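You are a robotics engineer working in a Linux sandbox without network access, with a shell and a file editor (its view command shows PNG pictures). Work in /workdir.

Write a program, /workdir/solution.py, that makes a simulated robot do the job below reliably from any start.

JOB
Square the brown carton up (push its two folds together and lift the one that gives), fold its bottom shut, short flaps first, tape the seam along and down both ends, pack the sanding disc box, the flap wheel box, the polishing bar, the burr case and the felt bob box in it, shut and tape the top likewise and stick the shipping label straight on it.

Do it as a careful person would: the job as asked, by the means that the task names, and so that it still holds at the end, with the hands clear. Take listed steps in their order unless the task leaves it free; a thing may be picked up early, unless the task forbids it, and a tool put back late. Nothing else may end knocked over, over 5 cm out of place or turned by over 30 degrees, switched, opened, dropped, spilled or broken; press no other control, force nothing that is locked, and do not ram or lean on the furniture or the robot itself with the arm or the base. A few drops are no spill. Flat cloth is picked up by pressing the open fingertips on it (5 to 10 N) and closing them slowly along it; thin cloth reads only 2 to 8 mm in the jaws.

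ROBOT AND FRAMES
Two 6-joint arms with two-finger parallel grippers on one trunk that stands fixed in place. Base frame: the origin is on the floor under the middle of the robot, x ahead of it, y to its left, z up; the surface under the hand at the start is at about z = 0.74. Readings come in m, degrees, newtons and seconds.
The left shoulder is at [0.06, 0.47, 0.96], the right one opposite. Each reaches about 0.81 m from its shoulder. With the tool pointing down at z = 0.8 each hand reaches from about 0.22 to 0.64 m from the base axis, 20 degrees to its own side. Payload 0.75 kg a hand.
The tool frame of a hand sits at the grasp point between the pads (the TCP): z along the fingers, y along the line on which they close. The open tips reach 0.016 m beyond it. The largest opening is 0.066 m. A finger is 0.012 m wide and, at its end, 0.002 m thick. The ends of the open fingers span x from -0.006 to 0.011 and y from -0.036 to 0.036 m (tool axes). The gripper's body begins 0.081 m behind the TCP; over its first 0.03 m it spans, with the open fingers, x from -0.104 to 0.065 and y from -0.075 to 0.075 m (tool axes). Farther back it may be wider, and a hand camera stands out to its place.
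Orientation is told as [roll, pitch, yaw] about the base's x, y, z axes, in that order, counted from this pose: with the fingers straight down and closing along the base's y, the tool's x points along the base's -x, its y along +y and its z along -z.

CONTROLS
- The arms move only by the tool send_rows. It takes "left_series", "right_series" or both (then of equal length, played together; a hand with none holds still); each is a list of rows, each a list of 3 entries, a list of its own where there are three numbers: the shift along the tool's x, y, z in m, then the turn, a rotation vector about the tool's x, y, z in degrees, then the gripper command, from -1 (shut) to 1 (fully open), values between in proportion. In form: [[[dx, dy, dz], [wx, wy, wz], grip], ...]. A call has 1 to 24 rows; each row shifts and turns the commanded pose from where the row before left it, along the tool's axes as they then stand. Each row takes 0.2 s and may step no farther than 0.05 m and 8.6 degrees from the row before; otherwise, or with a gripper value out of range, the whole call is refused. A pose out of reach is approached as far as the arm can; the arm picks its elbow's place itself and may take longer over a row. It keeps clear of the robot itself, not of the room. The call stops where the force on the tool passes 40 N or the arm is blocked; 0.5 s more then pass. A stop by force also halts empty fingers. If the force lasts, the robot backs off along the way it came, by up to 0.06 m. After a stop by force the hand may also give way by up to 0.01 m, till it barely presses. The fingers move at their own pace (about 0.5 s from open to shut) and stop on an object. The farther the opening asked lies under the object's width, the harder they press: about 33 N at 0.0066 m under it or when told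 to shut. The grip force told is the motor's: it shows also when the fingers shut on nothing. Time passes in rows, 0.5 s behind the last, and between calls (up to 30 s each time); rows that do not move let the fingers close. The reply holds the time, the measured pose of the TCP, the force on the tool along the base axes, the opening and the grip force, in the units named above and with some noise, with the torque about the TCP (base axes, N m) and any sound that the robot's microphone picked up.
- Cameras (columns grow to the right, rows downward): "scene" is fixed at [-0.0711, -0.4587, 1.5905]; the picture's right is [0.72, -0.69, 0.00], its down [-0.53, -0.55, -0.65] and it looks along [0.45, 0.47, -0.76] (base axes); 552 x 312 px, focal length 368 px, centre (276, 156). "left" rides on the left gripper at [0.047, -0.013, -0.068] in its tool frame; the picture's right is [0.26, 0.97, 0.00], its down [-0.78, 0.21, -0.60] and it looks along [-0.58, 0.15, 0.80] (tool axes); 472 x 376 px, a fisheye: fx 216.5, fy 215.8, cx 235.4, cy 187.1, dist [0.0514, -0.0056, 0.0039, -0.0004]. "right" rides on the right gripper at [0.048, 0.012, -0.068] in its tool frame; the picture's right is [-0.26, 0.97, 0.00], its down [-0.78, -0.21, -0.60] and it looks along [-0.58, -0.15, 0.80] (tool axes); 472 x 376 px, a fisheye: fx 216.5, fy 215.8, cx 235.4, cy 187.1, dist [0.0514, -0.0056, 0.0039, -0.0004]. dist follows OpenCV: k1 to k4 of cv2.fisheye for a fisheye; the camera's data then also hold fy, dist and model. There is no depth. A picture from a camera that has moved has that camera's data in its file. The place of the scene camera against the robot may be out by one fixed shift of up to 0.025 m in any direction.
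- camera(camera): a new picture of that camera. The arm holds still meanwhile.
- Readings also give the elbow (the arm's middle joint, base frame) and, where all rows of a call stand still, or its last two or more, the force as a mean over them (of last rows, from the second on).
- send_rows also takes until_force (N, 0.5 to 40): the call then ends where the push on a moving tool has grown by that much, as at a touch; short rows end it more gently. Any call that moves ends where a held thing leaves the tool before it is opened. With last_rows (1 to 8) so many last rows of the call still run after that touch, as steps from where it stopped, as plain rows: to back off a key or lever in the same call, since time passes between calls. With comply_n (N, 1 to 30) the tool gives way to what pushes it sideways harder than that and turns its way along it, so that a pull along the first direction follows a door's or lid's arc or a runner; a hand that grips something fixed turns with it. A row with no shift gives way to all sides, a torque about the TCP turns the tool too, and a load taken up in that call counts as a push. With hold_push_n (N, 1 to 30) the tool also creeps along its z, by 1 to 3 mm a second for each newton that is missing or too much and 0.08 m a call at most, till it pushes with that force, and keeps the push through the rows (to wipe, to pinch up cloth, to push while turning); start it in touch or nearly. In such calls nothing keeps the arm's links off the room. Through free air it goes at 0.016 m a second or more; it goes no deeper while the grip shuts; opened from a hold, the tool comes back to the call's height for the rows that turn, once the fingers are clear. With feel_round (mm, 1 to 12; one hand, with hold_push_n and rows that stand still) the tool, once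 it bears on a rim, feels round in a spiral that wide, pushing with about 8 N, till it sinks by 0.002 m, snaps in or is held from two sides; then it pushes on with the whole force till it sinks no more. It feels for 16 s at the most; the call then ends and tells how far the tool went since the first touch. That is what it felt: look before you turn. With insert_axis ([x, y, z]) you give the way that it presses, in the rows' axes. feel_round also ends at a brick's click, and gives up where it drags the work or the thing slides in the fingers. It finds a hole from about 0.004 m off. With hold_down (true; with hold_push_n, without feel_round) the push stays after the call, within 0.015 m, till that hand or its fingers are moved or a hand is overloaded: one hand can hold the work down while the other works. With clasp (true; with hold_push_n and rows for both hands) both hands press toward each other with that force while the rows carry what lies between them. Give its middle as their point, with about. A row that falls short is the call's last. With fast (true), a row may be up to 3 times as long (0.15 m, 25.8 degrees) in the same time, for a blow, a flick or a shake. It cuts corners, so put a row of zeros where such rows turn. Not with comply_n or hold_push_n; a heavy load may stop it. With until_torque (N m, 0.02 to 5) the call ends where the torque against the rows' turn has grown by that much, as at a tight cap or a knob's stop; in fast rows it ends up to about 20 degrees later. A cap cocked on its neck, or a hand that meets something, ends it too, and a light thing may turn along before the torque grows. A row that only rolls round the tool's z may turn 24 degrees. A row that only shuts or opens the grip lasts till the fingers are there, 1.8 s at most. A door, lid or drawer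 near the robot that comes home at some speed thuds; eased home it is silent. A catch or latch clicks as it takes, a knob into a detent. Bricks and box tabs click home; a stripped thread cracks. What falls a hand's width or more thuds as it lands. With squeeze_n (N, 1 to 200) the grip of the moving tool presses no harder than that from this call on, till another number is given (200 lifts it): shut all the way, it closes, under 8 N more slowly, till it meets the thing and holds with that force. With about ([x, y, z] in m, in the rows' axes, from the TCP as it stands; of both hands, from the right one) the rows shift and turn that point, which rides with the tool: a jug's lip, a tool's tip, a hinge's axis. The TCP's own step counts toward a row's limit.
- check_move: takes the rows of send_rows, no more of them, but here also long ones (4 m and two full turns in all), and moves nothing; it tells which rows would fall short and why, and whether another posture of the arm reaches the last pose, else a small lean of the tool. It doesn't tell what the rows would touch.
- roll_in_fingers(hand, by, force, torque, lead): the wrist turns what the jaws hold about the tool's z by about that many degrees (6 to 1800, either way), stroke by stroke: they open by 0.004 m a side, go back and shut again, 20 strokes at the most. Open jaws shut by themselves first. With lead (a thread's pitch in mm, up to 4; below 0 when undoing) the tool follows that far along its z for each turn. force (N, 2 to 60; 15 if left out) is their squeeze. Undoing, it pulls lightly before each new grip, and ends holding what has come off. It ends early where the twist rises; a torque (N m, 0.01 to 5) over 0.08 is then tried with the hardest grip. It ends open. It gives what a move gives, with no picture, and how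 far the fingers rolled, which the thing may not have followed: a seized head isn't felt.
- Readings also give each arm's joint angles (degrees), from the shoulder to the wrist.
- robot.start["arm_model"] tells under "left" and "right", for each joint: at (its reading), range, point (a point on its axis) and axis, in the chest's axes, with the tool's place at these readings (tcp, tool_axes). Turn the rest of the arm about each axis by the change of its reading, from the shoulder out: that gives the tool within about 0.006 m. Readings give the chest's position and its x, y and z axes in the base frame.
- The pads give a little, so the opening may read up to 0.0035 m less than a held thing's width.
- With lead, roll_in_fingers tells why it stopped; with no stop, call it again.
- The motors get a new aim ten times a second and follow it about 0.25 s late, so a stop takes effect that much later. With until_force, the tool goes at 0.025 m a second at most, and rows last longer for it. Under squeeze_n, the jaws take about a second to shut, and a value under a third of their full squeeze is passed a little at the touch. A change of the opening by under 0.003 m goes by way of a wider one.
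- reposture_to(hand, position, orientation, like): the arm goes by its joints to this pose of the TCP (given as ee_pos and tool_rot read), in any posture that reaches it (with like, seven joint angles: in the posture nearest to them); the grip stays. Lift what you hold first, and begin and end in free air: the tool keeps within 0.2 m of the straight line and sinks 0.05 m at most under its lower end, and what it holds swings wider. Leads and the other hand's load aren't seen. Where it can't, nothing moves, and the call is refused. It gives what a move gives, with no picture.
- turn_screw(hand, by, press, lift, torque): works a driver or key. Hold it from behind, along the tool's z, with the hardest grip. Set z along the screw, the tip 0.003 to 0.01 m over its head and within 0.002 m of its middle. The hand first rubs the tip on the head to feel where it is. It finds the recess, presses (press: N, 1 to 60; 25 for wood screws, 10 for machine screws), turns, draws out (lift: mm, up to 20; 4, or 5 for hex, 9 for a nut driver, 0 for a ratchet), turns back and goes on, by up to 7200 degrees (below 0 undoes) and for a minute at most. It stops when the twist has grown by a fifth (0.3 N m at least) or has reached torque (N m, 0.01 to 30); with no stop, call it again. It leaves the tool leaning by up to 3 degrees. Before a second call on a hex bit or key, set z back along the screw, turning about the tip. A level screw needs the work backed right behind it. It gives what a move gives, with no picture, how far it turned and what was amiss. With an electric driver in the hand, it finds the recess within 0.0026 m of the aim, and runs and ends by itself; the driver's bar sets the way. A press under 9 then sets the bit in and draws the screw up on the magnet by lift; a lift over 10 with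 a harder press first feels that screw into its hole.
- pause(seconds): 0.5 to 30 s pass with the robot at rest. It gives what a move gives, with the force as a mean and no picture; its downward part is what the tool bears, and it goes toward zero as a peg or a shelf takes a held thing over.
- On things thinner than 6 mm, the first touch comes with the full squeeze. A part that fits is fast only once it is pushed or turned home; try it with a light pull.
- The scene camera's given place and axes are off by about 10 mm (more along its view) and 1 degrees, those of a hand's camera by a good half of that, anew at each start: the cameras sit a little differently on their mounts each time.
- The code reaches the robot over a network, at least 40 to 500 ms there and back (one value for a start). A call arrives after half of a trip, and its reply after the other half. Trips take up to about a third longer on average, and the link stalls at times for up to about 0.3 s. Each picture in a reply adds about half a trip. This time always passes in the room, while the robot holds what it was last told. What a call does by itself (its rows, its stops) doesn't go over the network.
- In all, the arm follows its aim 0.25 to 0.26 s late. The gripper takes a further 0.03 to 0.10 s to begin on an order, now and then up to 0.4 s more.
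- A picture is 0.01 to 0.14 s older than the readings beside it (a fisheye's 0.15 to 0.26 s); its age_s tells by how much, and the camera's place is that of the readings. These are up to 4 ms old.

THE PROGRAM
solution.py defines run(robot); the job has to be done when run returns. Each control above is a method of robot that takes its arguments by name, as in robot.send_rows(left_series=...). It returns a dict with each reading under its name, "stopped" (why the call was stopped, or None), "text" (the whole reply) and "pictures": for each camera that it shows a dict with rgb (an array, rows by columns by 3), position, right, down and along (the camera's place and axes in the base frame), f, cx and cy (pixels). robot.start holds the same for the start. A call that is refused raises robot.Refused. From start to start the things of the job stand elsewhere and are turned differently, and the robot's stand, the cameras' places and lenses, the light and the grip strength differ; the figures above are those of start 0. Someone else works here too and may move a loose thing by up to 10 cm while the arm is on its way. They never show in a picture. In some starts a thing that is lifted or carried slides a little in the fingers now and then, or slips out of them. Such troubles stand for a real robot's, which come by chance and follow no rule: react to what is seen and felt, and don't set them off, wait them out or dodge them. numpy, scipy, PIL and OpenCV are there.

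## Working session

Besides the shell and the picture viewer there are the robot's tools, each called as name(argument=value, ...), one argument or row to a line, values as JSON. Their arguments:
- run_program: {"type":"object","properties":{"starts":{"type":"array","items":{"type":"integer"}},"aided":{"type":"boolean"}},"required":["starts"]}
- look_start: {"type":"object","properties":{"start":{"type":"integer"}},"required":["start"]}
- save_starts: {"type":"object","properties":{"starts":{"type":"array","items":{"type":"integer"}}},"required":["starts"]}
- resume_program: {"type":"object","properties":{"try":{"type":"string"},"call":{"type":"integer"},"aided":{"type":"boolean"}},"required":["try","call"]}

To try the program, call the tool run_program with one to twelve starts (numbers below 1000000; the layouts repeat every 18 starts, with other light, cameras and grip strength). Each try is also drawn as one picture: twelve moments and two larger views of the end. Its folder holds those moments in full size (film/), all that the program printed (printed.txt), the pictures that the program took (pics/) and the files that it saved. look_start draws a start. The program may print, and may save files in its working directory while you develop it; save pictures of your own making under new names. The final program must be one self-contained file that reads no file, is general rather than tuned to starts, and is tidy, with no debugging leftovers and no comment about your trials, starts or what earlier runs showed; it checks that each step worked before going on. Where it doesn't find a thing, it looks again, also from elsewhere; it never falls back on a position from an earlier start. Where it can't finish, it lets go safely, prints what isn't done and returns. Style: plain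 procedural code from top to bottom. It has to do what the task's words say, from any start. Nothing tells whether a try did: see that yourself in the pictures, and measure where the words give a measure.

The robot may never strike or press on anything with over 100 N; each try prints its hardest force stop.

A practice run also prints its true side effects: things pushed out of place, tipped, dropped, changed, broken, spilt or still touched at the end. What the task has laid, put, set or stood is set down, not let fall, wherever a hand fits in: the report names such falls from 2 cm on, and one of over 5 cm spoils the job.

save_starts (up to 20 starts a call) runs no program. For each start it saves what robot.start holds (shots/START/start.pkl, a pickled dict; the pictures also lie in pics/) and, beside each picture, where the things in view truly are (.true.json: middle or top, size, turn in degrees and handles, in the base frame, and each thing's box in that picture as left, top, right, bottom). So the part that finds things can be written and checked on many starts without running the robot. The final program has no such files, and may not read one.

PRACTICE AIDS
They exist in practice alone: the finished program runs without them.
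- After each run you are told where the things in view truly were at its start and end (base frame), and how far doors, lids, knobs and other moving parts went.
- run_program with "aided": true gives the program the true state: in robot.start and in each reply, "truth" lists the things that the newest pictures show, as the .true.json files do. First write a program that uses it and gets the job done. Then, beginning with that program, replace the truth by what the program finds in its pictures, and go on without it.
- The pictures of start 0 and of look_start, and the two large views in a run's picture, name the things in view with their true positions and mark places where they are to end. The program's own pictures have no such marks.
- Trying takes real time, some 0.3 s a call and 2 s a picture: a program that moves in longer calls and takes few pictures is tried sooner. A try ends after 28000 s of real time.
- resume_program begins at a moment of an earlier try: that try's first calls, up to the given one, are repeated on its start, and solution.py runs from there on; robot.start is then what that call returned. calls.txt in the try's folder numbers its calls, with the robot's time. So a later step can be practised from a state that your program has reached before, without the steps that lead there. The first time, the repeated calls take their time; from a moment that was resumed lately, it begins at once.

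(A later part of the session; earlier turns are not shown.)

View /workdir/view/a.png

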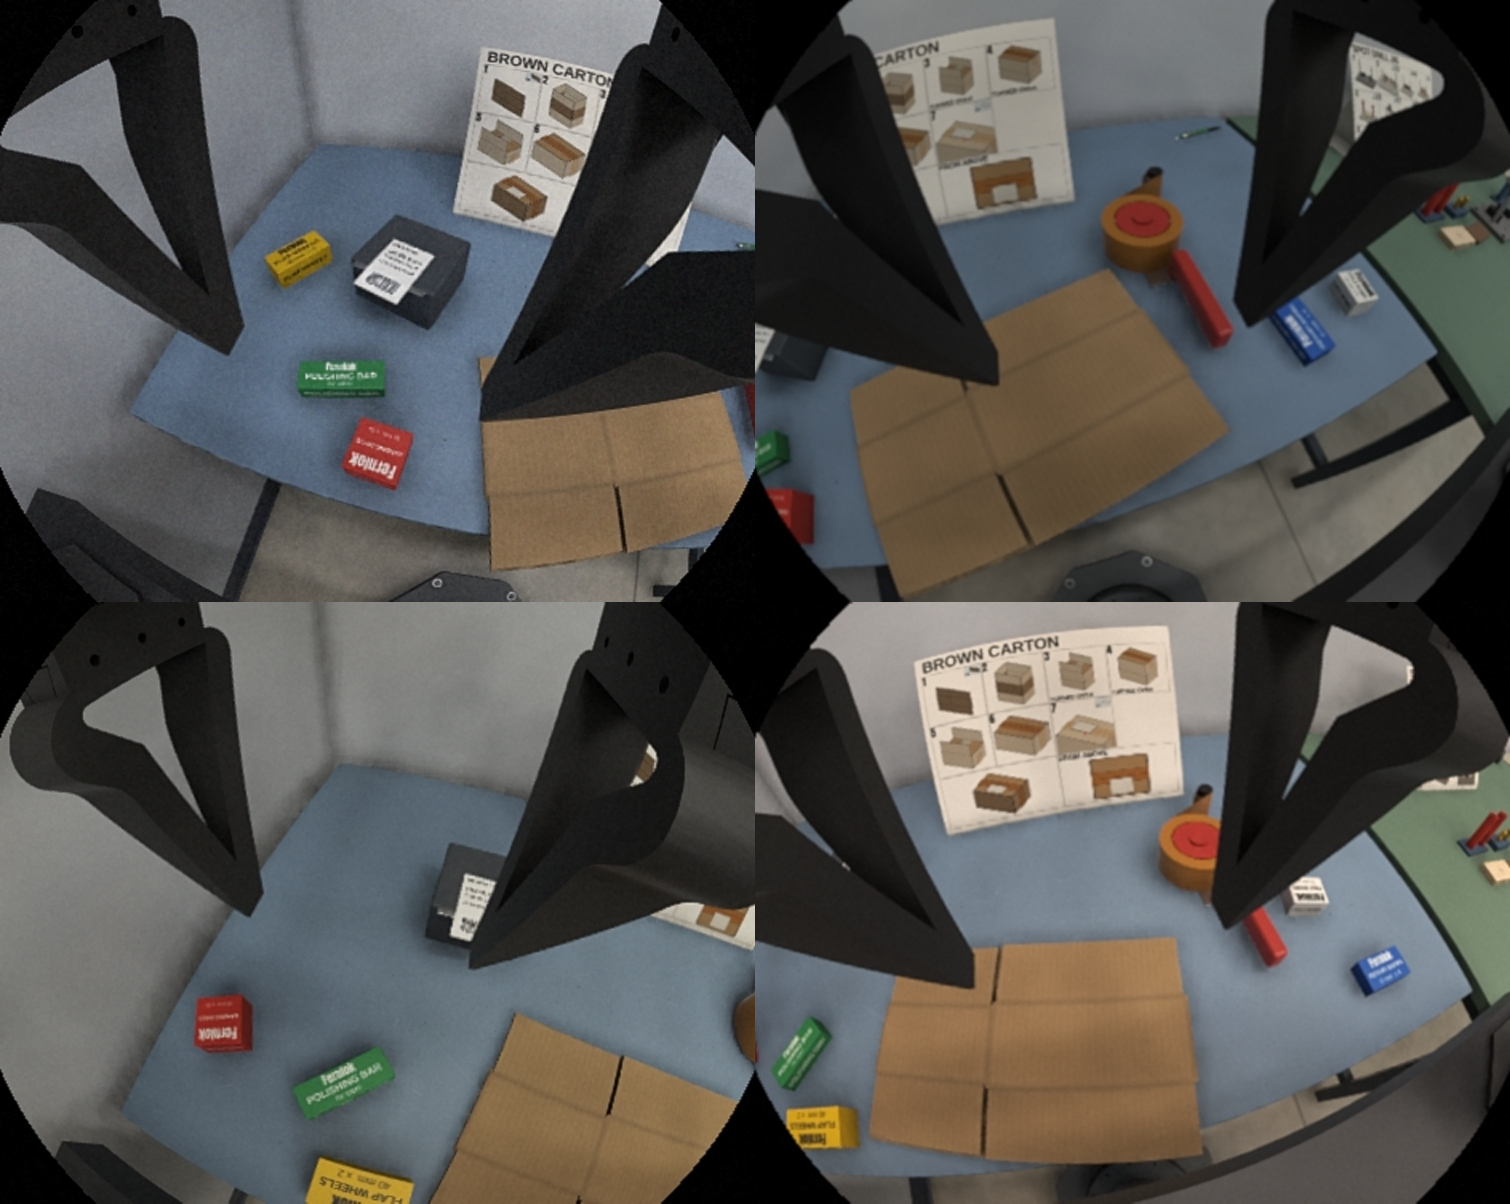

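```bash
cd /workdir; mkdir -p dev; cat > dev/lib0.py <<'E'
import math, pickle, time
import numpy as np, cv2
from scipy.spatial.transform import Rotation as Rot
np.set_printoptions(precision=4, suppress=True, linewidth=200)
DOWN = np.diag([-1.0, 1.0, -1.0])
SH = {'left': np.array([0.06, 0.47, 0.96]), 'right': np.array([0.06, -0.47, 0.96])}
UP = np.array([0, 0, 1.0])
def V(*a): return np.array(a, float)
def unit(v): v = np.asarray(v, float); return v / np.linalg.norm(v)
def rot(axis, deg): return Rot.from_rotvec(unit(axis) * math.radians(deg)).as_matrix()
def frame(z, x=None, y=None):
    z = unit(z)
    if y is not None:
        y = unit(np.asarray(y, float) - z * np.dot(y, z)); x = np.cross(y, z)
    else:
        x = unit(np.asarray(x, float) - z * np.dot(x, z)); y = np.cross(z, x)
    return np.column_stack([x, y, z])
def pose(r, h):
    return np.array(r[h + '_ee_pos']), Rot.from_euler('xyz', r[h + '_tool_rot'], degrees=True).as_matrix() @ DOWN
class S: pass
def init(robot):
    S.robot = robot; S.last = robot.start; S.log = []
    S.cmd = {h: pose(robot.start, h) for h in SH}
    S.grip = {h: 1.0 for h in SH}
def rows_for(h, poses, grips):
    p, R = S.cmd[h]; out = []
    for (q, Q), g in zip(poses, grips):
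        out.append([(R.T @ (q - p)).tolist(), Rot.from_matrix(R.T @ Q).as_rotvec(degrees=True).tolist(), float(g)])
        p, R = q, Q
    return out
def line(a, b, n):
    w = Rot.from_matrix(a[1].T @ b[1]).as_rotvec()
    return [(a[0] + (b[0] - a[0]) * t, a[1] @ Rot.from_rotvec(w * t).as_matrix()) for t in np.arange(1, n + 1) / n]
def nsteps(a, b, step, turn=8.0):
    return max(1, math.ceil(np.linalg.norm(b[0] - a[0]) / step), math.ceil(np.degrees(Rot.from_matrix(a[1].T @ b[1]).magnitude()) / turn))
def play(paths, **kw):
    n = max(len(p) for p in paths.values())
    for i in range(0, n, 24):
        args = {h + '_series': rows_for(h, p[i:i + 24], [S.grip[h]] * 24) for h, p in paths.items()}
        S.last = r = S.robot.send_rows(**args, **kw)
        for h, p in paths.items(): S.cmd[h] = p[i:i + 24][-1]
        if r['stopped']:
            print('STOP', r['stopped'])
            return r
    return r
def move(step=0.03, turn=8.0, **kw):
    goals = {h: kw.pop(h) for h in SH if h in kw}
    goals = {h: (np.array(g[0], float) if g[0] is not None else S.cmd[h][0], g[1] if g[1] is not None else S.cmd[h][1]) for h, g in goals.items()}
    n = max(nsteps(S.cmd[h], g, step, turn) for h, g in goals.items())
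    return play({h: line(S.cmd[h], g, n) for h, g in goals.items()}, **kw)
def show(h, tag=''):
    r = S.last; p, R = pose(r, h)
    print(tag, h, 't', r['t'], 'p', p, 'err mm', np.round((p - S.cmd[h][0]) * 1000, 1), 'rot', np.round(Rot.from_matrix(R @ S.cmd[h][1].T).as_rotvec(degrees=True), 1), 'F', r[h + '_ft_force'], 'w', r[h + '_grip_width'], 'q', r[h + '_joint angles'])
def snap(c, tag=''):
    r = S.robot.camera(camera=c); S.log.append((tag, c, r)); return r
def dump(): pickle.dump(S.log, open('log.pkl', 'wb'))
CAMP = {'left': V(0.047, -0.013, -0.068), 'right': V(0.048, 0.012, -0.068)}
def ik(h, p, R, flip=False):
    w = p - 0.1997 * R[:, 2] - SH[h]
    az = math.atan2(w[1], w[0]); d = np.linalg.norm(w); a, b = 0.3059, 0.3
    if d > a + b: return None
    bend = math.acos((d * d - a * a - b * b) / (2 * a * b))
    up = math.atan2(math.hypot(w[0], w[1]), w[2]) - math.atan2(b * math.sin(bend), a + b * math.cos(bend))
    F = rot(UP, math.degrees(az)) @ rot([0, 1, 0], math.degrees(up + bend))
    e = Rot.from_matrix(F.T @ R).as_euler('ZYZ', degrees=True)
    if flip: e = np.array([e[0] + 180, -e[1], e[2] + 180]); e = (e + 180) % 360 - 180
    s = -1 if h == 'left' else 1
    return np.array([s * math.degrees(az), math.degrees(up) - 11.23, math.degrees(bend) + 11.23, s * e[0], e[1], s * e[2]])
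E
cat > dev/e1.py <<'E'
def run(robot):
    init(robot)
    for i in range(3):
        r = move(right=(None, None)); show('right', 'still')
    print(r['text']); print(r.keys(), r['pictures'].keys())
    move(left=([0.3, 0.5, 1.05], DOWN), right=([0.3, -0.5, 1.05], DOWN)); show('left'); show('right')
    r = snap('scene'); print(r['text']); print(r.get('truth'))
    for p, R in [([0.56, -0.1, 0.98], rot(UP, 20) @ rot([0, 1, 0], -20) @ DOWN),
                 ([0.60, 0.0, 0.92], rot(UP, 20) @ rot([0, 1, 0], -30) @ DOWN),
                 ([0.60, -0.1, 0.90], rot(UP, 20) @ rot([0, 1, 0], -30) @ DOWN),
                 ([0.40, -0.22, 0.92], DOWN),
                 ([0.45, -0.22, 0.86], DOWN),
                 ([0.52, -0.22, 0.85], DOWN),
                 ([0.5, -0.26, 0.87], rot([0, 1, 0], 15) @ DOWN),
                 ([0.56, -0.3, 0.84], rot(UP, 90) @ DOWN),
                 ([0.56, -0.3, 0.9], rot(UP, 0) @ DOWN),
                 ([0.54, -0.13, 0.86], rot(UP, -80) @ DOWN),
                 ([0.54, -0.13, 0.79], rot(UP, -80) @ DOWN),
                 ]:
        print(ik('right', V(*p), R))
        move(right=(p, R)); show('right'); snap('right')
    snap('scene')
    dump()
E
cat dev/lib0.py dev/e1.py > solution.py
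```

```text
(no output)
```

run_program(
  starts=[6],
  aided=true,
)

```text
start 6: the program ran to its end; ended at 33 s after 28 calls; force stops 0; side effects: none; picture: runs/003_start6/film.png
truly, at the start (base frame, m): brown carton middle [0.356, 0.14, 0.742], turned -101.0 degrees; sanding disc box middle [0.372, 0.536, 0.759], turned 117.0 degrees; brown carton inside top [0.315, 0.148, 0.818], turned -101.0 degrees; flap wheel box middle [0.264, 0.333, 0.758], turned 93.0 degrees; polishing bar middle [0.363, 0.385, 0.753], turned -43.0 degrees; burr case middle [0.304, -0.396, 0.751], turned -89.0 degrees; felt bob box middle [0.442, -0.333, 0.757], turned 76.0 degrees; shipping label middle [0.579, 0.294, 0.815], turned -91.0 degrees; brown carton back wall middle [0.328, -0.008, 0.751], turned to 178.0 degrees (shut 90.0, open 0.0); brown carton back bottom flap middle [0.244, 0.009, 0.751], turned to 0.0 degrees (shut 90.0, open 0.0); brown carton back top flap middle [0.413, -0.024, 0.751], turned to 0.0 degrees (shut 90.0, open 0.0); brown carton left wall middle [0.363, 0.174, 0.748], turned to 2.0 degrees (shut 90.0, open 0.0); brown carton left bottom flap middle [0.282, 0.19, 0.748], turned to 0.0 degrees (shut 90.0, open 0.0); brown carton front bottom flap middle [0.272, 0.156, 0.742], turned to 0.0 degrees (shut 90.0, open 0.0); label feeder middle [0.617, 0.294, 0.777], turned -91.0 degrees; brown carton left top flap middle [0.444, 0.159, 0.748], turned to 0.0 degrees (shut 90.0, open 0.0)
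truly, at the end (base frame, m): brown carton middle [0.356, 0.14, 0.742], turned -101.0 degrees; sanding disc box middle [0.372, 0.536, 0.759], turned 117.0 degrees; brown carton inside top [0.315, 0.148, 0.818], turned -101.0 degrees; flap wheel box middle [0.264, 0.333, 0.758], turned 93.0 degrees; polishing bar middle [0.363, 0.385, 0.753], turned -43.0 degrees; burr case middle [0.304, -0.396, 0.751], turned -89.0 degrees; felt bob box middle [0.442, -0.333, 0.757], turned 76.0 degrees; shipping label middle [0.579, 0.294, 0.815], turned -91.0 degrees; red tape gun middle [0.51, -0.216, 0.769], turned 3.0 degrees; brown carton back top flap middle [0.413, -0.024, 0.751], turned to 0.0 degrees (shut 90.0, open 0.0); brown carton back wall middle [0.328, -0.008, 0.751], turned to 178.0 degrees (shut 90.0, open 0.0); leaflet middle [0.808, -0.039, 0.873], turned -91.0 degrees; brown carton front top flap middle [0.441, 0.124, 0.742], turned to 0.0 degrees (shut 90.0, open 0.0); brown carton back bottom flap middle [0.244, 0.009, 0.751], turned to 0.0 degrees (shut 90.0, open 0.0); brown carton left top flap middle [0.444, 0.159, 0.748], turned to 0.0 degrees (shut 90.0, open 0.0); brown carton left wall middle [0.363, 0.174, 0.748], turned to 2.0 degrees (shut 90.0, open 0.0)
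truly, parts that move: brown carton back wall turns from 90 (shut) to 0 (open) degrees: 178 at the start, 178 to 178 on the way, 178 at the end; brown carton back bottom flap turns from 90 (shut) to 0 (open) degrees: 0 at the start, 0 to 0 on the way, 0 at the end; brown carton back top flap turns from 90 (shut) to 0 (open) degrees: 0 at the start, 0 to 0 on the way, 0 at the end; brown carton left wall turns from 90 (shut) to 0 (open) degrees: 2 at the start, 2 to 2 on the way, 2 at the end; brown carton left bottom flap turns from 90 (shut) to 0 (open) degrees: 0 at the start, 0 to 0 on the way, 0 at the end; brown carton front bottom flap turns from 90 (shut) to 0 (open) degrees: 0 at the start, 0 to 0 on the way, 0 at the end; brown carton left top flap turns from 90 (shut) to 0 (open) degrees: 0 at the start, 0 to 0 on the way, 0 at the end; brown carton front top flap turns from 90 (shut) to 0 (open) degrees: 0 at the start, 0 to 0 on the way, 0 at the end
0]}, {'name': 'brown carton left wall', 'centre': [0.363, 0.174, 0.748], 'moves': 'turns', 'axis': [-0.98, 0.19, 0.0], 'pivot': [0.349, 0.1, 0.749], 'now': 2.0, 'shut_open': [90.0, 0.0]}]
[38.4979 47.21   33.6699 -6.3234 80.1364 18.5396]
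 right t 10.7 p [ 0.5579 -0.1032  0.9804] err mm [-2.1 -3.2  0.4] rot [ 0.8  0.4 -0.3] F [-7.6, -6.8, -1.9] w 0.0659 q [38.1, 45.4, 0.0, 37.0, -5.5, 78.5, 18.8]
None
 right t 12.1 p [ 0.5728 -0.0642  0.9601] err mm [-27.2 -64.2  40.1] rot [-1.2  6.3  0.3] F [-2.8, -3.8, 0.3] w 0.0659 q [40.5, 59.3, 0.0, 15.1, -7.2, 83.1, 20.0]
[ 36.9701  47.6466  51.0129 -10.5426  52.9028  21.2083]
 right t 14.0 p [ 0.5695 -0.1624  0.9207] err mm [-30.5 -62.4  20.7] rot [-2.6  8.1  0.1] F [7.0, 5.3, 0.8] w 0.0659 q [32.5, 37.1, 0.0, 63.8, -5.0, 58.1, 14.4]
[36.3268 16.6749 94.965   0.     68.3601 36.3268]
 right t 16.7 p [ 0.3767 -0.2808  0.9776] err mm [-23.3 -60.8  57.6] rot [-1.6  6.7  0.6] F [4.5, 2.3, -0.9] w 0.0659 q [29.8, 8.0, 0.0, 96.0, 1.9, 82.6, 28.8]
[32.6609 28.5171 88.3332  0.     63.1497 32.6609]
 right t 18.2 p [ 0.4133 -0.2835  0.9223] err mm [-36.7 -63.5  62.3] rot [-1.2  6.4  0.2] F [-3.9, -2.3, -0.5] w 0.0659 q [26.9, 16.4, 0.0, 95.1, 1.9, 74.8, 26.1]
[28.5231 40.5957 68.7465 -0.     70.6577 28.5231]
 right t 19.7 p [ 0.4846 -0.283   0.9074] err mm [-35.4 -63.   57.4] rot [-1.   6.   0.2] F [-5.6, -2.3, -0.5] w 0.0659 q [23.1, 28.9, 0.0, 78.0, 1.5, 79.0, 22.5]
[23.1274 42.1231 63.2817  5.8368 88.4461 22.2597]
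 right t 21.0 p [ 0.4702 -0.3219  0.9272] err mm [-29.8 -61.9  57.2] rot [-0.9  5.4  0.1] F [-6.5, -1.5, -1.3] w 0.0659 q [17.5, 32.3, 0.0, 70.6, 5.2, 96.8, 17.2]
[ 18.778   42.307   67.5896   0.      70.1034 -71.222 ]
 right t 24.3 p [ 0.5257 -0.3619  0.893 ] err mm [-34.3 -61.9  53. ] rot [-1.2  6.2 -0.3] F [2.5, 2.1, 1.0] w 0.0659 q [13.0, 32.9, 0.0, 74.1, 0.2, 79.3, -76.9]
[18.778  38.5876 62.4963  0.     78.9161 18.778 ]
 right t 27.6 p [ 0.5307 -0.3632  0.9393] err mm [-29.3 -63.2  39.3] rot [-1.3  7.8  0.7] F [-1.1, -0.2, -2.9] w 0.0659 q [12.6, 32.9, 0.0, 65.2, 0.4, 89.8, 11.9]
[ 35.3112  59.2007  31.3264   0.      89.4728 115.3112]
 right t 30.5 p [ 0.5094 -0.1963  0.9127] err mm [-30.6 -66.3  52.7] rot [-1.3  6.   0.6] F [-7.4, -4.3, -0.9] w 0.0659 q [30.6, 42.8, 0.0, 52.6, 2.0, 90.3, 109.9]
[ 35.3112  62.4361  38.3864   0.      79.1775 115.3112]
 right t 32.0 p [ 0.5023 -0.1957  0.8484] err mm [-37.7 -65.7  58.4] rot [-1.1  5.8  0.3] F [0.6, 0.3, 1.4] w 0.0659 q [31.0, 44.3, 0.0, 62.3, 2.1, 78.9, 110.2]
```

```bash
cd /workdir; ls runs/003_start6 runs/003_start6/*/ | head -80; cut -c1-400 runs/003_start6/printed.txt | head -50; cat runs/003_start6/calls.txt | cut -c1-200 | head -12
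cat > mont.py <<'E'
import sys,cv2,numpy as np,glob
# usage: mont.py out scale cols files...
out,sc,cols=sys.argv[1],float(sys.argv[2]),int(sys.argv[3])
ims=[]
for f in sys.argv[4:]:
    im=cv2.imread(f)
    if f.endswith('left.png') or f.endswith('right.png'): im=im[::-1,::-1]
    im=cv2.resize(im,None,fx=sc,fy=sc,interpolation=cv2.INTER_CUBIC if sc>1 else cv2.INTER_AREA)
    p=f.split('/')
    cv2.putText(im,(p[1] if len(p)>2 else '')+' '+p[-1][:-4],(4,14),0,0.45,(0,255,255),1)
    ims.append(im)
H=max(i.shape[0] for i in ims);W=max(i.shape[1] for i in ims)
rows=(len(ims)+cols-1)//cols
M=np.zeros((H*rows,W*cols,3),np.uint8)
for k,i in enumerate(ims): M[k//cols*H:k//cols*H+i.shape[0],k%cols*W:k%cols*W+i.shape[1]]=i
cv2.imwrite(out,M)
E
```

```text
runs/003_start6:
calls.txt
film
film.png
log.pkl
pics
printed.txt
solution.py

runs/003_start6/film/:
00_0s.png
01_6s.png
02_6s.png
03_7s.png
04_12s.png
05_18s.png
06_18s.png
07_24s.png
08_31s.png
09_32s.png
10_32s.png
11_33s.png

runs/003_start6/pics/:
000_left.json
000_left.png
000_right.json
000_right.png
000_scene.json
000_scene.png
006_scene.json
006_scene.png
008_right.json
008_right.png
011_right.json
011_right.png
013_right.json
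013_right.png
015_right.json
015_right.png
018_right.json
018_right.png
020_right.json
020_right.png
022_right.json
022_right.png
025_right.json
025_right.png
027_right.json
027_right.png
030_right.json
030_right.png
032_right.json
032_right.png
033_scene.json
033_scene.png
still right t 0.8 p [ 0.2883 -0.0312  1.0578] err mm [ 0.   0.2 -0.2] rot [0.  0.  0.1] F [2.5, 4.8, 3.5] w 0.0659 q [62.5, 31.0, 0.0, 45.3, 0.0, 104.4, 62.4]
still right t 1.7 p [ 0.2883 -0.0312  1.0576] err mm [ 0.   0.2 -0.4] rot [0.  0.  0.1] F [2.1, 4.6, 3.0] w 0.0659 q [62.5, 31.0, 0.0, 45.3, 0.0, 104.4, 62.4]
still right t 2.5 p [ 0.2883 -0.0312  1.0575] err mm [ 0.   0.2 -0.5] rot [0.  0.  0.1] F [2.0, 3.8, 2.0] w 0.0659 q [62.5, 31.0, 0.0, 45.3, 0.0, 104.4, 62.4]
t: 2.5
left_ee_pos: [0.3862, 0.3584, 1.059]
left_tool_rot: [0.3, 0.6, -0.1]
left_ft_force: [0.6, -0.3, 0.4]
left_mean force: [0.02, -0.24, -0.08]
left_ft_torque: [-0.03, -0.02, 0.01]
left_grip_width: 0.0659
left_grasp_force: 0.1
left_joint angles: [18.9, -2.4, 0.0, 93.0, -0.1, 90.0, 18.8]
left_elbow: [0.1048, 0.455, 1.262]
right_ee_pos: [0.2883, -0.0312, 1.0575]
right_tool_rot: [-0.6, 0.3, 0.1]
right_ft_force: [2.0, 3.8, 2.0]
right_mean force: [2.07, 3.93, 2.78]
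right_ft_torque: [-0.15, 0.08, 0.05]
right_grip_width: 0.0659
right_grasp_force: 0.1
right_joint angles: [62.5, 31.0, 0.0, 45.3, 0.0, 104.4, 62.4]
right_elbow: [0.1552, -0.2882, 1.187]
right joints allow a turn about the tool's z of: [110.0, -230.0]
chest position: [-0.0, -0.0002, 0.96]
chest axes: [[1.0, 0.0, 0.0], [0.0, 1.0, 0.0], [0.0, 0.0, 1.0]]
dict_keys(['stopped', 'text', 't', 'left_ee_pos', 'left_tool_rot', 'left_ft_force', 'left_mean force', 'left_ft_torque', 'left_grip_width', 'left_grasp_force', 'left_joint angles', 'left_elbow', 'right_ee_pos', 'right_tool_rot', 'right_ft_force', 'right_mean force', 'right_ft_torque', 'right_grip_width', 'right_grasp_force', 'right_joint angles', 'right_elbow', "right joints allow a turn about the
 left t 6.4 p [0.3021 0.4991 1.0487] err mm [ 2.1 -0.9 -1.3] rot [-0.3  0.5  0. ] F [4.6, -0.1, 1.3] w 0.0659 q [-7.1, -21.4, 0.0, 113.9, 0.3, 88.1, -7.1]
 right t 6.4 p [ 0.2996 -0.4982  1.0502] err mm [-0.4  1.8  0.2] rot [1.  0.4 0.1] F [1.4, -0.3, 1.3] w 0.0659 q [-7.5, -21.9, 0.0, 113.9, 0.9, 88.6, -7.7]
taken
[{'name': 'brown carton', 'centre': [0.356, 0.14, 0.742], 'size': [0.22, 0.096, 0.004], 'yaw': -101.0, 'tilt': 0, 'foot_top_z': [0.74, 0.743]}, {'name': 'sanding disc box', 'centre': [0.372, 0.536, 0.759], 'size': [0.056, 0.056, 0.038], 'yaw': 117.0, 'tilt': 0, 'foot_top_z': [0.74, 0.778]}, {'name': 'brown carton inside', 'top': [0.315, 0.148, 0.818], 'size': [0.208, 0.138], 'yaw': -101.0}, {'name
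[38.4979 47.21   33.6699 -6.3234 80.1364 18.5396]
 right t 10.7 p [ 0.5579 -0.1032  0.9804] err mm [-2.1 -3.2  0.4] rot [ 0.8  0.4 -0.3] F [-7.6, -6.8, -1.9] w 0.0659 q [38.1, 45.4, 0.0, 37.0, -5.5, 78.5, 18.8]
None
 right t 12.1 p [ 0.5728 -0.0642  0.9601] err mm [-27.2 -64.2  40.1] rot [-1.2  6.3  0.3] F [-2.8, -3.8, 0.3] w 0.0659 q [40.5, 59.3, 0.0, 15.1, -7.2, 83.1, 20.0]
[ 36.9701  47.6466  51.0129 -10.5426  52.9028  21.2083]
 right t 14.0 p [ 0.5695 -0.1624  0.9207] err mm [-30.5 -62.4  20.7] rot [-2.6  8.1  0.1] F [7.0, 5.3, 0.8] w 0.0659 q [32.5, 37.1, 0.0, 63.8, -5.0, 58.1, 14.4]
[36.3268 16.6749 94.965   0.     68.3601 36.3268]
 right t 16.7 p [ 0.3767 -0.2808  0.9776] err mm [-23.3 -60.8  57.6] rot [-1.6  6.7  0.6] F [4.5, 2.3, -0.9] w 0.0659 q [29.8, 8.0, 0.0, 96.0, 1.9, 82.6, 28.8]
[32.6609 28.5171 88.3332  0.     63.1497 32.6609]
 right t 18.2 p [ 0.4133 -0.2835  0.9223] err mm [-36.7 -63.5  62.3] rot [-1.2  6.4  0.2] F [-3.9, -2.3, -0.5] w 0.0659 q [26.9, 16.4, 0.0, 95.1, 1.9, 74.8, 26.1]
[28.5231 40.5957 68.7465 -0.     70.6577 28.5231]
 right t 19.7 p [ 0.4846 -0.283   0.9074] err mm [-35.4 -63.   57.4] rot [-1.   6.   0.2] F [-5.6, -2.3, -0.5] w 0.0659 q [23.1, 28.9, 0.0, 78.0, 1.5, 79.0, 22.5]
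[23.1274 42.1231 63.2817  5.8368 88.4461 22.2597]
 right t 21.0 p [ 0.4702 -0.3219  0.9272] err mm [-29.8 -61.9  57.2] rot [-0.9  5.4  0.1] F [-6.5, -1.5, -1.3] w 0.0659 q [17.5, 32.3, 0.0, 70.6, 5.2, 96.8, 17.2]
[ 18.778   42.307   67.5896   0.      70.1034 -71.222 ]
 right t 24.3 p [ 0.5257 -0.3619  0.893 ] err mm [-34.3 -61.9  53. ] rot [-1.2  6.2 -0.3] F [2.5, 2.1, 1.0] w 0.0659 q [13.0, 32.9, 0.0, 74.1, 0.2, 79.3, -76.9]
[18.778  38.5876 62.4963  0.     78.9161 18.778 ]
 right t 27.6 p [ 0.5307 -0.3632  0.9393] err mm [-29.3 -63.2  39.3] rot [-1.3  7.8  0.7] F [-1.1, -0.2, -2.9] w 0.0659 q [12.6, 32.9, 0.0, 65.2, 0.4, 89.8, 11.9]
[ 35.3112  59.2007  31.3264   0.      89.4728 115.3112]
 right t 30.5 p [ 0.5094 -0.1963  0.9127] err mm [-30.6 -66.3  52.7] rot [-1.3  6.   0.6] F [-7.4, -4.3, -0.9] w 0.0659 q [30.6, 42.8, 0.0, 52.6, 2.0, 90.3, 109.9]
1 0.8 s send_rows
2 1.7 s send_rows
3 2.5 s send_rows
4 6.4 s send_rows
5 6.5 s camera
6 10.7 s send_rows
7 10.8 s camera
8 12.1 s send_rows
9 12.2 s camera
10 14.0 s send_rows
11 14.2 s camera
12 16.7 s send_rows
```

View /workdir/runs/003_start6/film.png

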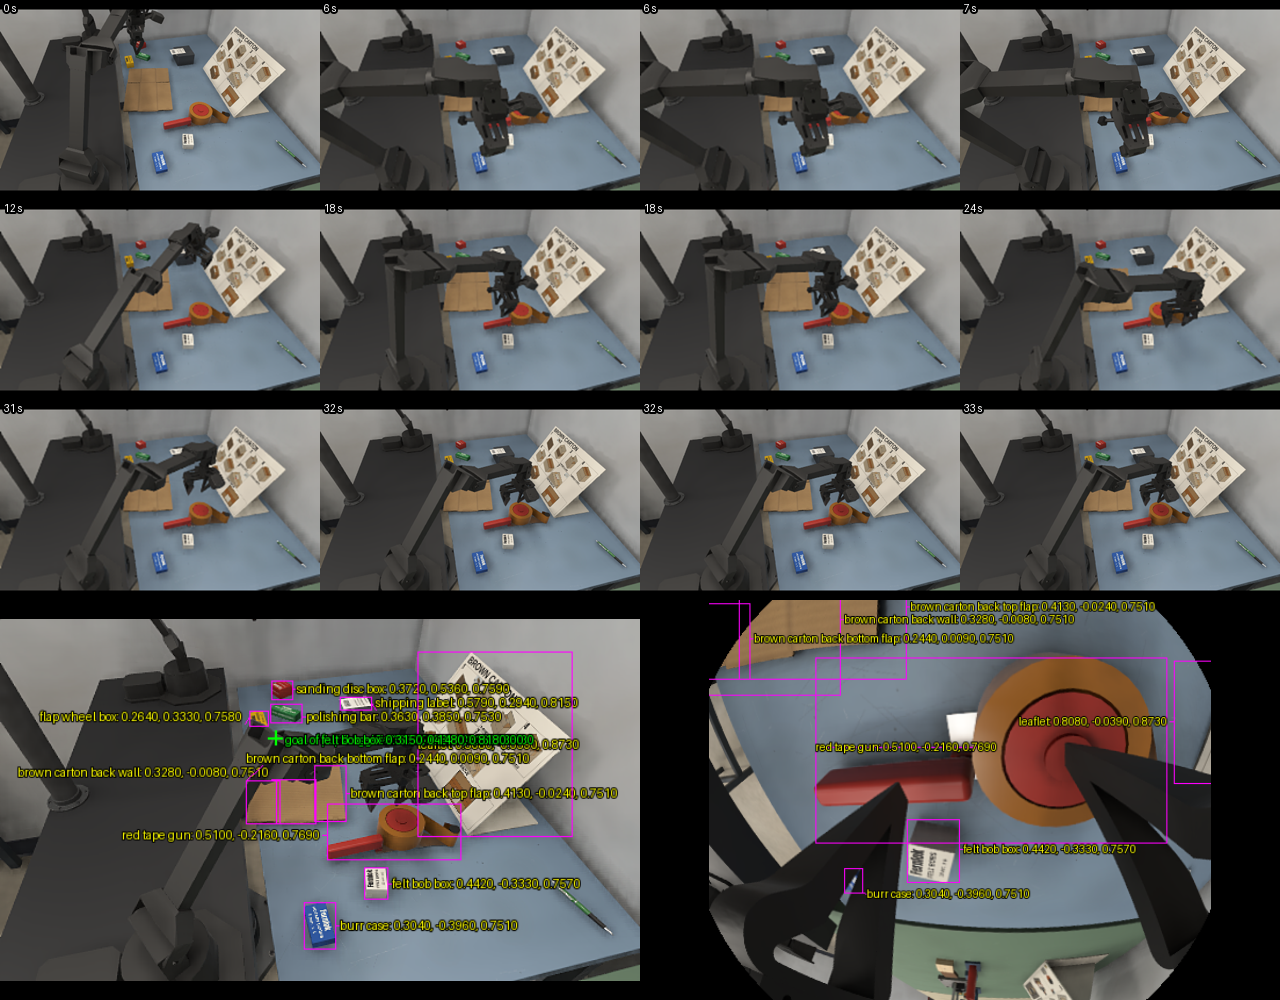

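```bash
cd /workdir; P=runs/003_start6/pics; python3 mont.py view/a.png 1.7 2 $P/008_right.png $P/011_right.png $P/020_right.png $P/022_right.png  $P/025_right.png $P/030_right.png
```

```text
(no output)
```

View /workdir/view/a.png

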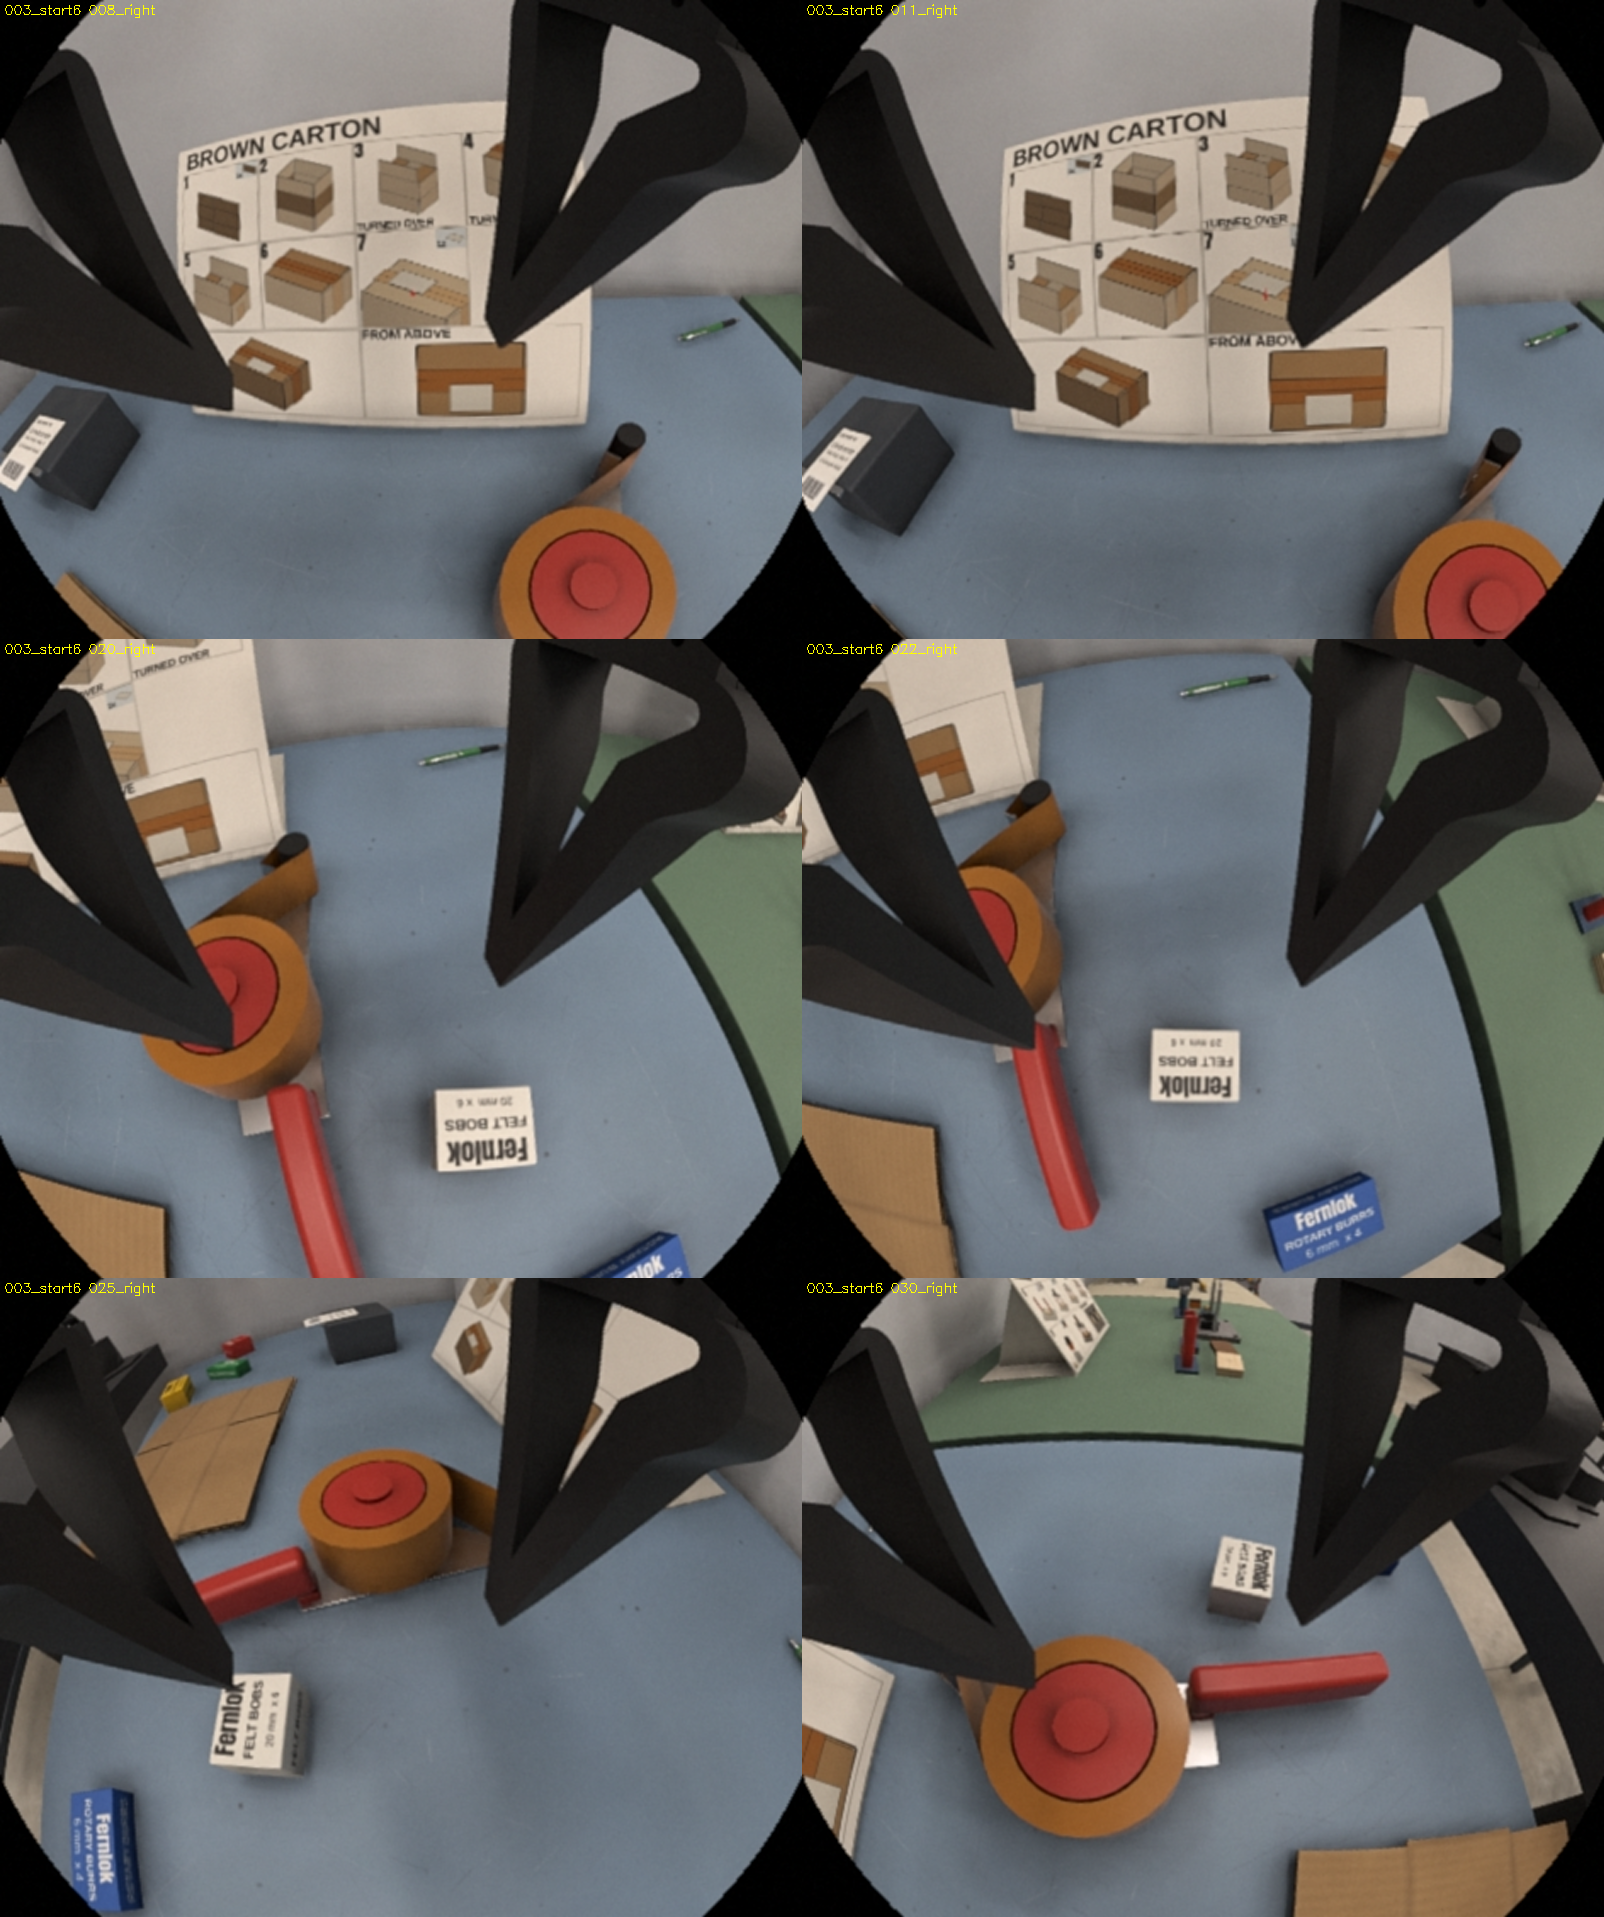

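```bash
cd /workdir; cat > dev/e2.py <<'E'
def ok(h, p, R):
    q = ik(h, p, R)
    return q is not None and q[2] > 28 and q[1] < 66 and 12 < q[4] < 120 and abs(q[5]) < 165 and abs(q[3]) < 160 and q[2] < 165
def safe(h, p, R):
    return all(ok(h, *g) for g in line(S.cmd[h], (p, R), 20))
def view(h, target, R, off, lift=True):
    p = V(*target) - R @ V(*off)
    if not ok(h, p, R): print('skip', target); return
    hi = S.cmd[h][0].copy(); hi[2] = max(hi[2], 0.9)
    move(**{h: (hi, None)}, step=0.045)
    hi = p.copy(); hi[2] = max(hi[2], 0.9)
    if not safe(h, hi, R): print('unsafe', target); return
    move(**{h: (hi, R)}, step=0.045)
    move(**{h: (p, R)}); show(h); snap(h, 'view')
def run(robot):
    init(robot)
    move(left=([0.3, 0.5, 1.05], DOWN), right=([0.35, -0.3, 1.0], DOWN))
    head = [0.5, -0.235, 0.795]
    for yaw, tilt, off in [(0, 25, (-0.01, 0, 0.03)), (60, 25, (-0.01, 0, 0.03)), (120, 0, (-0.02, 0, 0.03)), (-60, 0, (-0.02, 0, 0.03)), (-90, 0, (-0.04, 0, 0.0)), (-120, 25, (-0.01, 0, 0.03)), (-120, 0, (-0.04, 0, -0.02))]:
        view('right', head, rot(UP, yaw) @ rot([0, 1, 0], tilt) @ DOWN, off)
    move(right=(S.cmd['right'][0] + V(0, 0, 0.15), None))
    move(right=([0.35, -0.3, 1.0], DOWN))
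    lab = [0.44, 0.395, 0.815]
    for yaw, tilt, off in [(0, 25, (-0.02, 0, 0.04)), (0, -20, (-0.02, 0, 0.035)), (-80, 0, (-0.08, 0, 0.0))]:
        view('left', lab, rot(UP, yaw) @ rot([0, 1, 0], tilt) @ DOWN, off)
    move(left=(S.cmd['left'][0] + V(0, 0, 0.15), None))
    move(left=([0.3, 0.5, 1.05], DOWN))
    rng = np.random.default_rng(0)
    for h, s in (('right', 1), ('left', -1)):
        move(**{h: ([0.3, -s * 0.15, 1.0], rot(UP, s * 40) @ DOWN)})
        n = 0
        while n < 24:
            z = unit(V(rng.uniform(-0.3, 1.0), s * rng.uniform(-0.2, 1.3), -1))
            R = frame(z, x=rot(UP, s * 50 + rng.uniform(-130, 130)) @ V(-1, 0, 0))
            d = R @ V(-0.4, 0, 0.9)
            if d[2] > -0.6: continue
            p = V(0.345, 0.075, 0.75) - d * rng.uniform(0.2, 0.33) - R @ CAMP[h]
            if p[2] < 0.85 or not safe(h, p, R): continue
            move(**{h: (p, R)}, step=0.045); show(h); snap(h, 'cal'); n += 1
        move(**{h: ([0.3, -s * 0.15, 1.0], rot(UP, s * 40) @ DOWN)})
        move(**{h: ([0.3, -s * 0.5, 1.05], DOWN)})
    dump()
E
cat dev/lib0.py dev/e2.py > solution.py
```

```text
(no output)
```

run_program(
  starts=[13],
  aided=true,
)

```text
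start 13: the program ran to its end; ended at 253 s after 147 calls; force stops 0; side effects: none; picture: runs/004_start13/film.png
truly, at the start (base frame, m): brown carton middle [0.345, 0.15, 0.742], turned -90.0 degrees; sanding disc box middle [0.244, 0.519, 0.759], turned 133.0 degrees; brown carton inside top [0.303, 0.15, 0.818], turned -90.0 degrees; flap wheel box middle [0.354, 0.532, 0.758], turned -36.0 degrees; polishing bar middle [0.556, 0.234, 0.753], turned 130.0 degrees; burr case middle [0.271, -0.387, 0.751], turned 114.0 degrees; felt bob box middle [0.384, -0.366, 0.757], turned -19.0 degrees; shipping label middle [0.473, 0.395, 0.815], turned -90.0 degrees; brown carton back wall middle [0.345, 0.0, 0.751], turned to 178.0 degrees (shut 90.0, open 0.0); brown carton back top flap middle [0.431, 0.0, 0.751], turned to 0.0 degrees (shut 90.0, open 0.0); brown carton back bottom flap middle [0.259, 0.0, 0.751], turned to 0.0 degrees (shut 90.0, open 0.0); brown carton front top flap middle [0.431, 0.15, 0.742], turned to 0.0 degrees (shut 90.0, open 0.0); brown carton left wall middle [0.345, 0.185, 0.748], turned to 2.0 degrees (shut 90.0, open 0.0); brown carton front bottom flap middle [0.259, 0.15, 0.742], turned to 0.0 degrees (shut 90.0, open 0.0); brown carton left top flap middle [0.428, 0.185, 0.748], turned to 0.0 degrees (shut 90.0, open 0.0); red tape gun middle [0.363, -0.215, 0.769], turned 0.0 degrees
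truly, at the end (base frame, m): sanding disc box middle [0.244, 0.519, 0.759], turned 133.0 degrees; brown carton inside top [0.303, 0.15, 0.818], turned -90.0 degrees; flap wheel box middle [0.354, 0.532, 0.758], turned -36.0 degrees; polishing bar middle [0.556, 0.234, 0.753], turned 130.0 degrees; burr case middle [0.271, -0.387, 0.751], turned 114.0 degrees; felt bob box middle [0.384, -0.366, 0.757], turned -19.0 degrees; shipping label middle [0.473, 0.395, 0.815], turned -90.0 degrees; label feeder middle [0.511, 0.395, 0.777], turned -90.0 degrees; red tape gun middle [0.363, -0.215, 0.769], turned 0.0 degrees; brown carton left bottom flap middle [0.263, 0.185, 0.748], turned to 0.0 degrees (shut 90.0, open 0.0); brown carton left wall middle [0.345, 0.185, 0.748], turned to 2.0 degrees (shut 90.0, open 0.0); brown carton left top flap middle [0.428, 0.185, 0.748], turned to 0.0 degrees (shut 90.0, open 0.0)
truly, parts that move: brown carton back wall turns from 90 (shut) to 0 (open) degrees: 178 at the start, 178 to 178 on the way, 178 at the end; brown carton back top flap turns from 90 (shut) to 0 (open) degrees: 0 at the start, 0 to 0 on the way, 0 at the end; brown carton back bottom flap turns from 90 (shut) to 0 (open) degrees: 0 at the start, 0 to 0 on the way, 0 at the end; brown carton front top flap turns from 90 (shut) to 0 (open) degrees: 0 at the start, 0 to 0 on the way, 0 at the end; brown carton left wall turns from 90 (shut) to 0 (open) degrees: 2 at the start, 2 to 2 on the way, 2 at the end; brown carton front bottom flap turns from 90 (shut) to 0 (open) degrees: 0 at the start, 0 to 0 on the way, 0 at the end; brown carton left top flap turns from 90 (shut) to 0 (open) degrees: 0 at the start, 0 to 0 on the way, 0 at the end; brown carton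 left bottom flap turns from 90 (shut) to 0 (open) degrees: 0 at the start, 0 to 0 on the way, 0 at the end
7.1 p [0.2725 0.1476 0.869 ] err mm [ 2.2  1.3 -5.7] rot [ 1.1 -0.  -0.3] F [3.9, -2.0, -2.7] w 0.066 q [49.4, 3.7, 0.0, 142.3, 127.0, 17.7, -5.3]
 left t 200.0 p [0.2997 0.1368 0.9058] err mm [ 0.1  3.1 -0.7] rot [ 0.4 -0.1  1. ] F [-3.4, 3.8, -0.5] w 0.066 q [46.0, 9.3, 0.0, 111.8, 23.1, 48.6, 47.3]
 left t 202.3 p [0.2406 0.0828 0.8593] err mm [ 1.1  4.  -1.3] rot [0.5 0.1 0.3] F [-0.5, 4.8, 0.6] w 0.066 q [76.1, 20.7, 0.0, 105.9, -31.1, 52.5, 104.8]
 left t 207.3 p [0.3001 0.1657 0.9201] err mm [ 0.9 -0.3 -5.6] rot [1.3 0.1 0.2] F [1.7, -4.3, 0.3] w 0.066 q [61.7, -1.6, 0.0, 127.1, -38.2, 33.0, -41.3]
 left t 209.4 p [0.3334 0.0872 0.9791] err mm [ 0.7  2.1 -0.1] rot [ 0.4 -0.4  0. ] F [-2.1, 5.1, -2.2] w 0.066 q [63.8, 21.9, 0.0, 78.2, -22.8, 80.2, -68.4]
 left t 214.4 p [0.3183 0.2092 0.8883] err mm [-0.1 -0.8 -6.1] rot [ 1.   0.6 -0.9] F [4.5, -1.7, -1.1] w 0.066 q [24.1, 10.8, 0.0, 122.6, 52.5, 56.9, -10.2]
 left t 219.1 p [0.3    0.1118 0.9347] err mm [ 2.5 -0.9  4.3] rot [-0.2 -0.4  0.7] F [0.4, -0.7, 2.4] w 0.066 q [68.1, 14.1, 0.0, 100.4, -30.0, 63.2, -30.8]
 left t 221.6 p [0.3435 0.0992 0.8676] err mm [-1.9  3.7 -0.4] rot [ 0.9 -0.1  0.2] F [-2.8, 5.1, -0.3] w 0.066 q [56.7, 19.7, 0.0, 104.2, -15.2, 39.5, -92.4]
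 left t 224.1 p [0.3441 0.1969 0.9159] err mm [ 0.9 -1.6 -7.1] rot [ 1.3  0.4 -0.6] F [3.9, -3.8, 0.1] w 0.066 q [41.4, 0.1, 0.0, 122.7, 8.9, 33.4, -87.5]
 left t 226.5 p [0.3426 0.1317 0.882 ] err mm [-0.8  4.4 -0. ] rot [0.7 0.1 0.6] F [-2.7, 5.0, 0.6] w 0.066 q [50.6, 9.9, 0.0, 119.3, -3.3, 21.3, -112.1]
 left t 231.3 p [0.1931 0.1419 0.8883] err mm [ 2.8 -0.9 -5.8] rot [ 0.9 -0.2  0.7] F [1.3, -4.4, -1.9] w 0.066 q [80.0, -4.0, 0.0, 146.5, -102.0, 22.2, -133.4]
 left t 233.2 p [0.1749 0.1019 0.8879] err mm [ 3.3  2.8 -1.6] rot [ 0.5 -0.8 -0.3] F [0.0, 4.0, 0.5] w 0.066 q [92.5, 7.0, 0.0, 134.3, -82.2, 41.3, -131.9]
 left t 239.0 p [0.3695 0.2236 0.9047] err mm [-2.  -0.8  0.6] rot [ 0.5 -0.5 -0.5] F [-3.4, 1.2, 0.5] w 0.066 q [27.6, 3.5, 0.0, 123.5, 38.6, 36.9, -126.9]
 left t 242.7 p [0.313  0.2209 0.8862] err mm [ 3.8 -2.4  2.6] rot [ 0.2 -1.2 -0.8] F [1.0, -1.5, 0.8] w 0.066 q [27.9, 3.5, 0.0, 129.1, 47.1, 44.3, -43.1]
 left t 244.9 p [0.2518 0.182  0.8726] err mm [ 3.4  0.2 -4. ] rot [ 0.8  0.  -0.8] F [3.0, -3.4, -1.6] w 0.066 q [48.4, -3.4, 0.0, 143.4, 67.1, 15.2, -10.7]
 left t 247.1 p [0.2629 0.1179 0.9325] err mm [ 1.   4.2 -1.8] rot [ 0.2 -0.6 -0. ] F [-1.9, 4.1, -1.0] w 0.066 q [60.1, 7.6, 0.0, 105.9, -0.1, 57.2, 61.1]
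```

```bash
cd /workdir; P=$(ls -d runs/* | tail -1)/pics; F=$(ls $P/*.png | tail -n +4 | head -10); python3 mont.py view/a.png 1.2 3 $F
```

```text
(no output)
```

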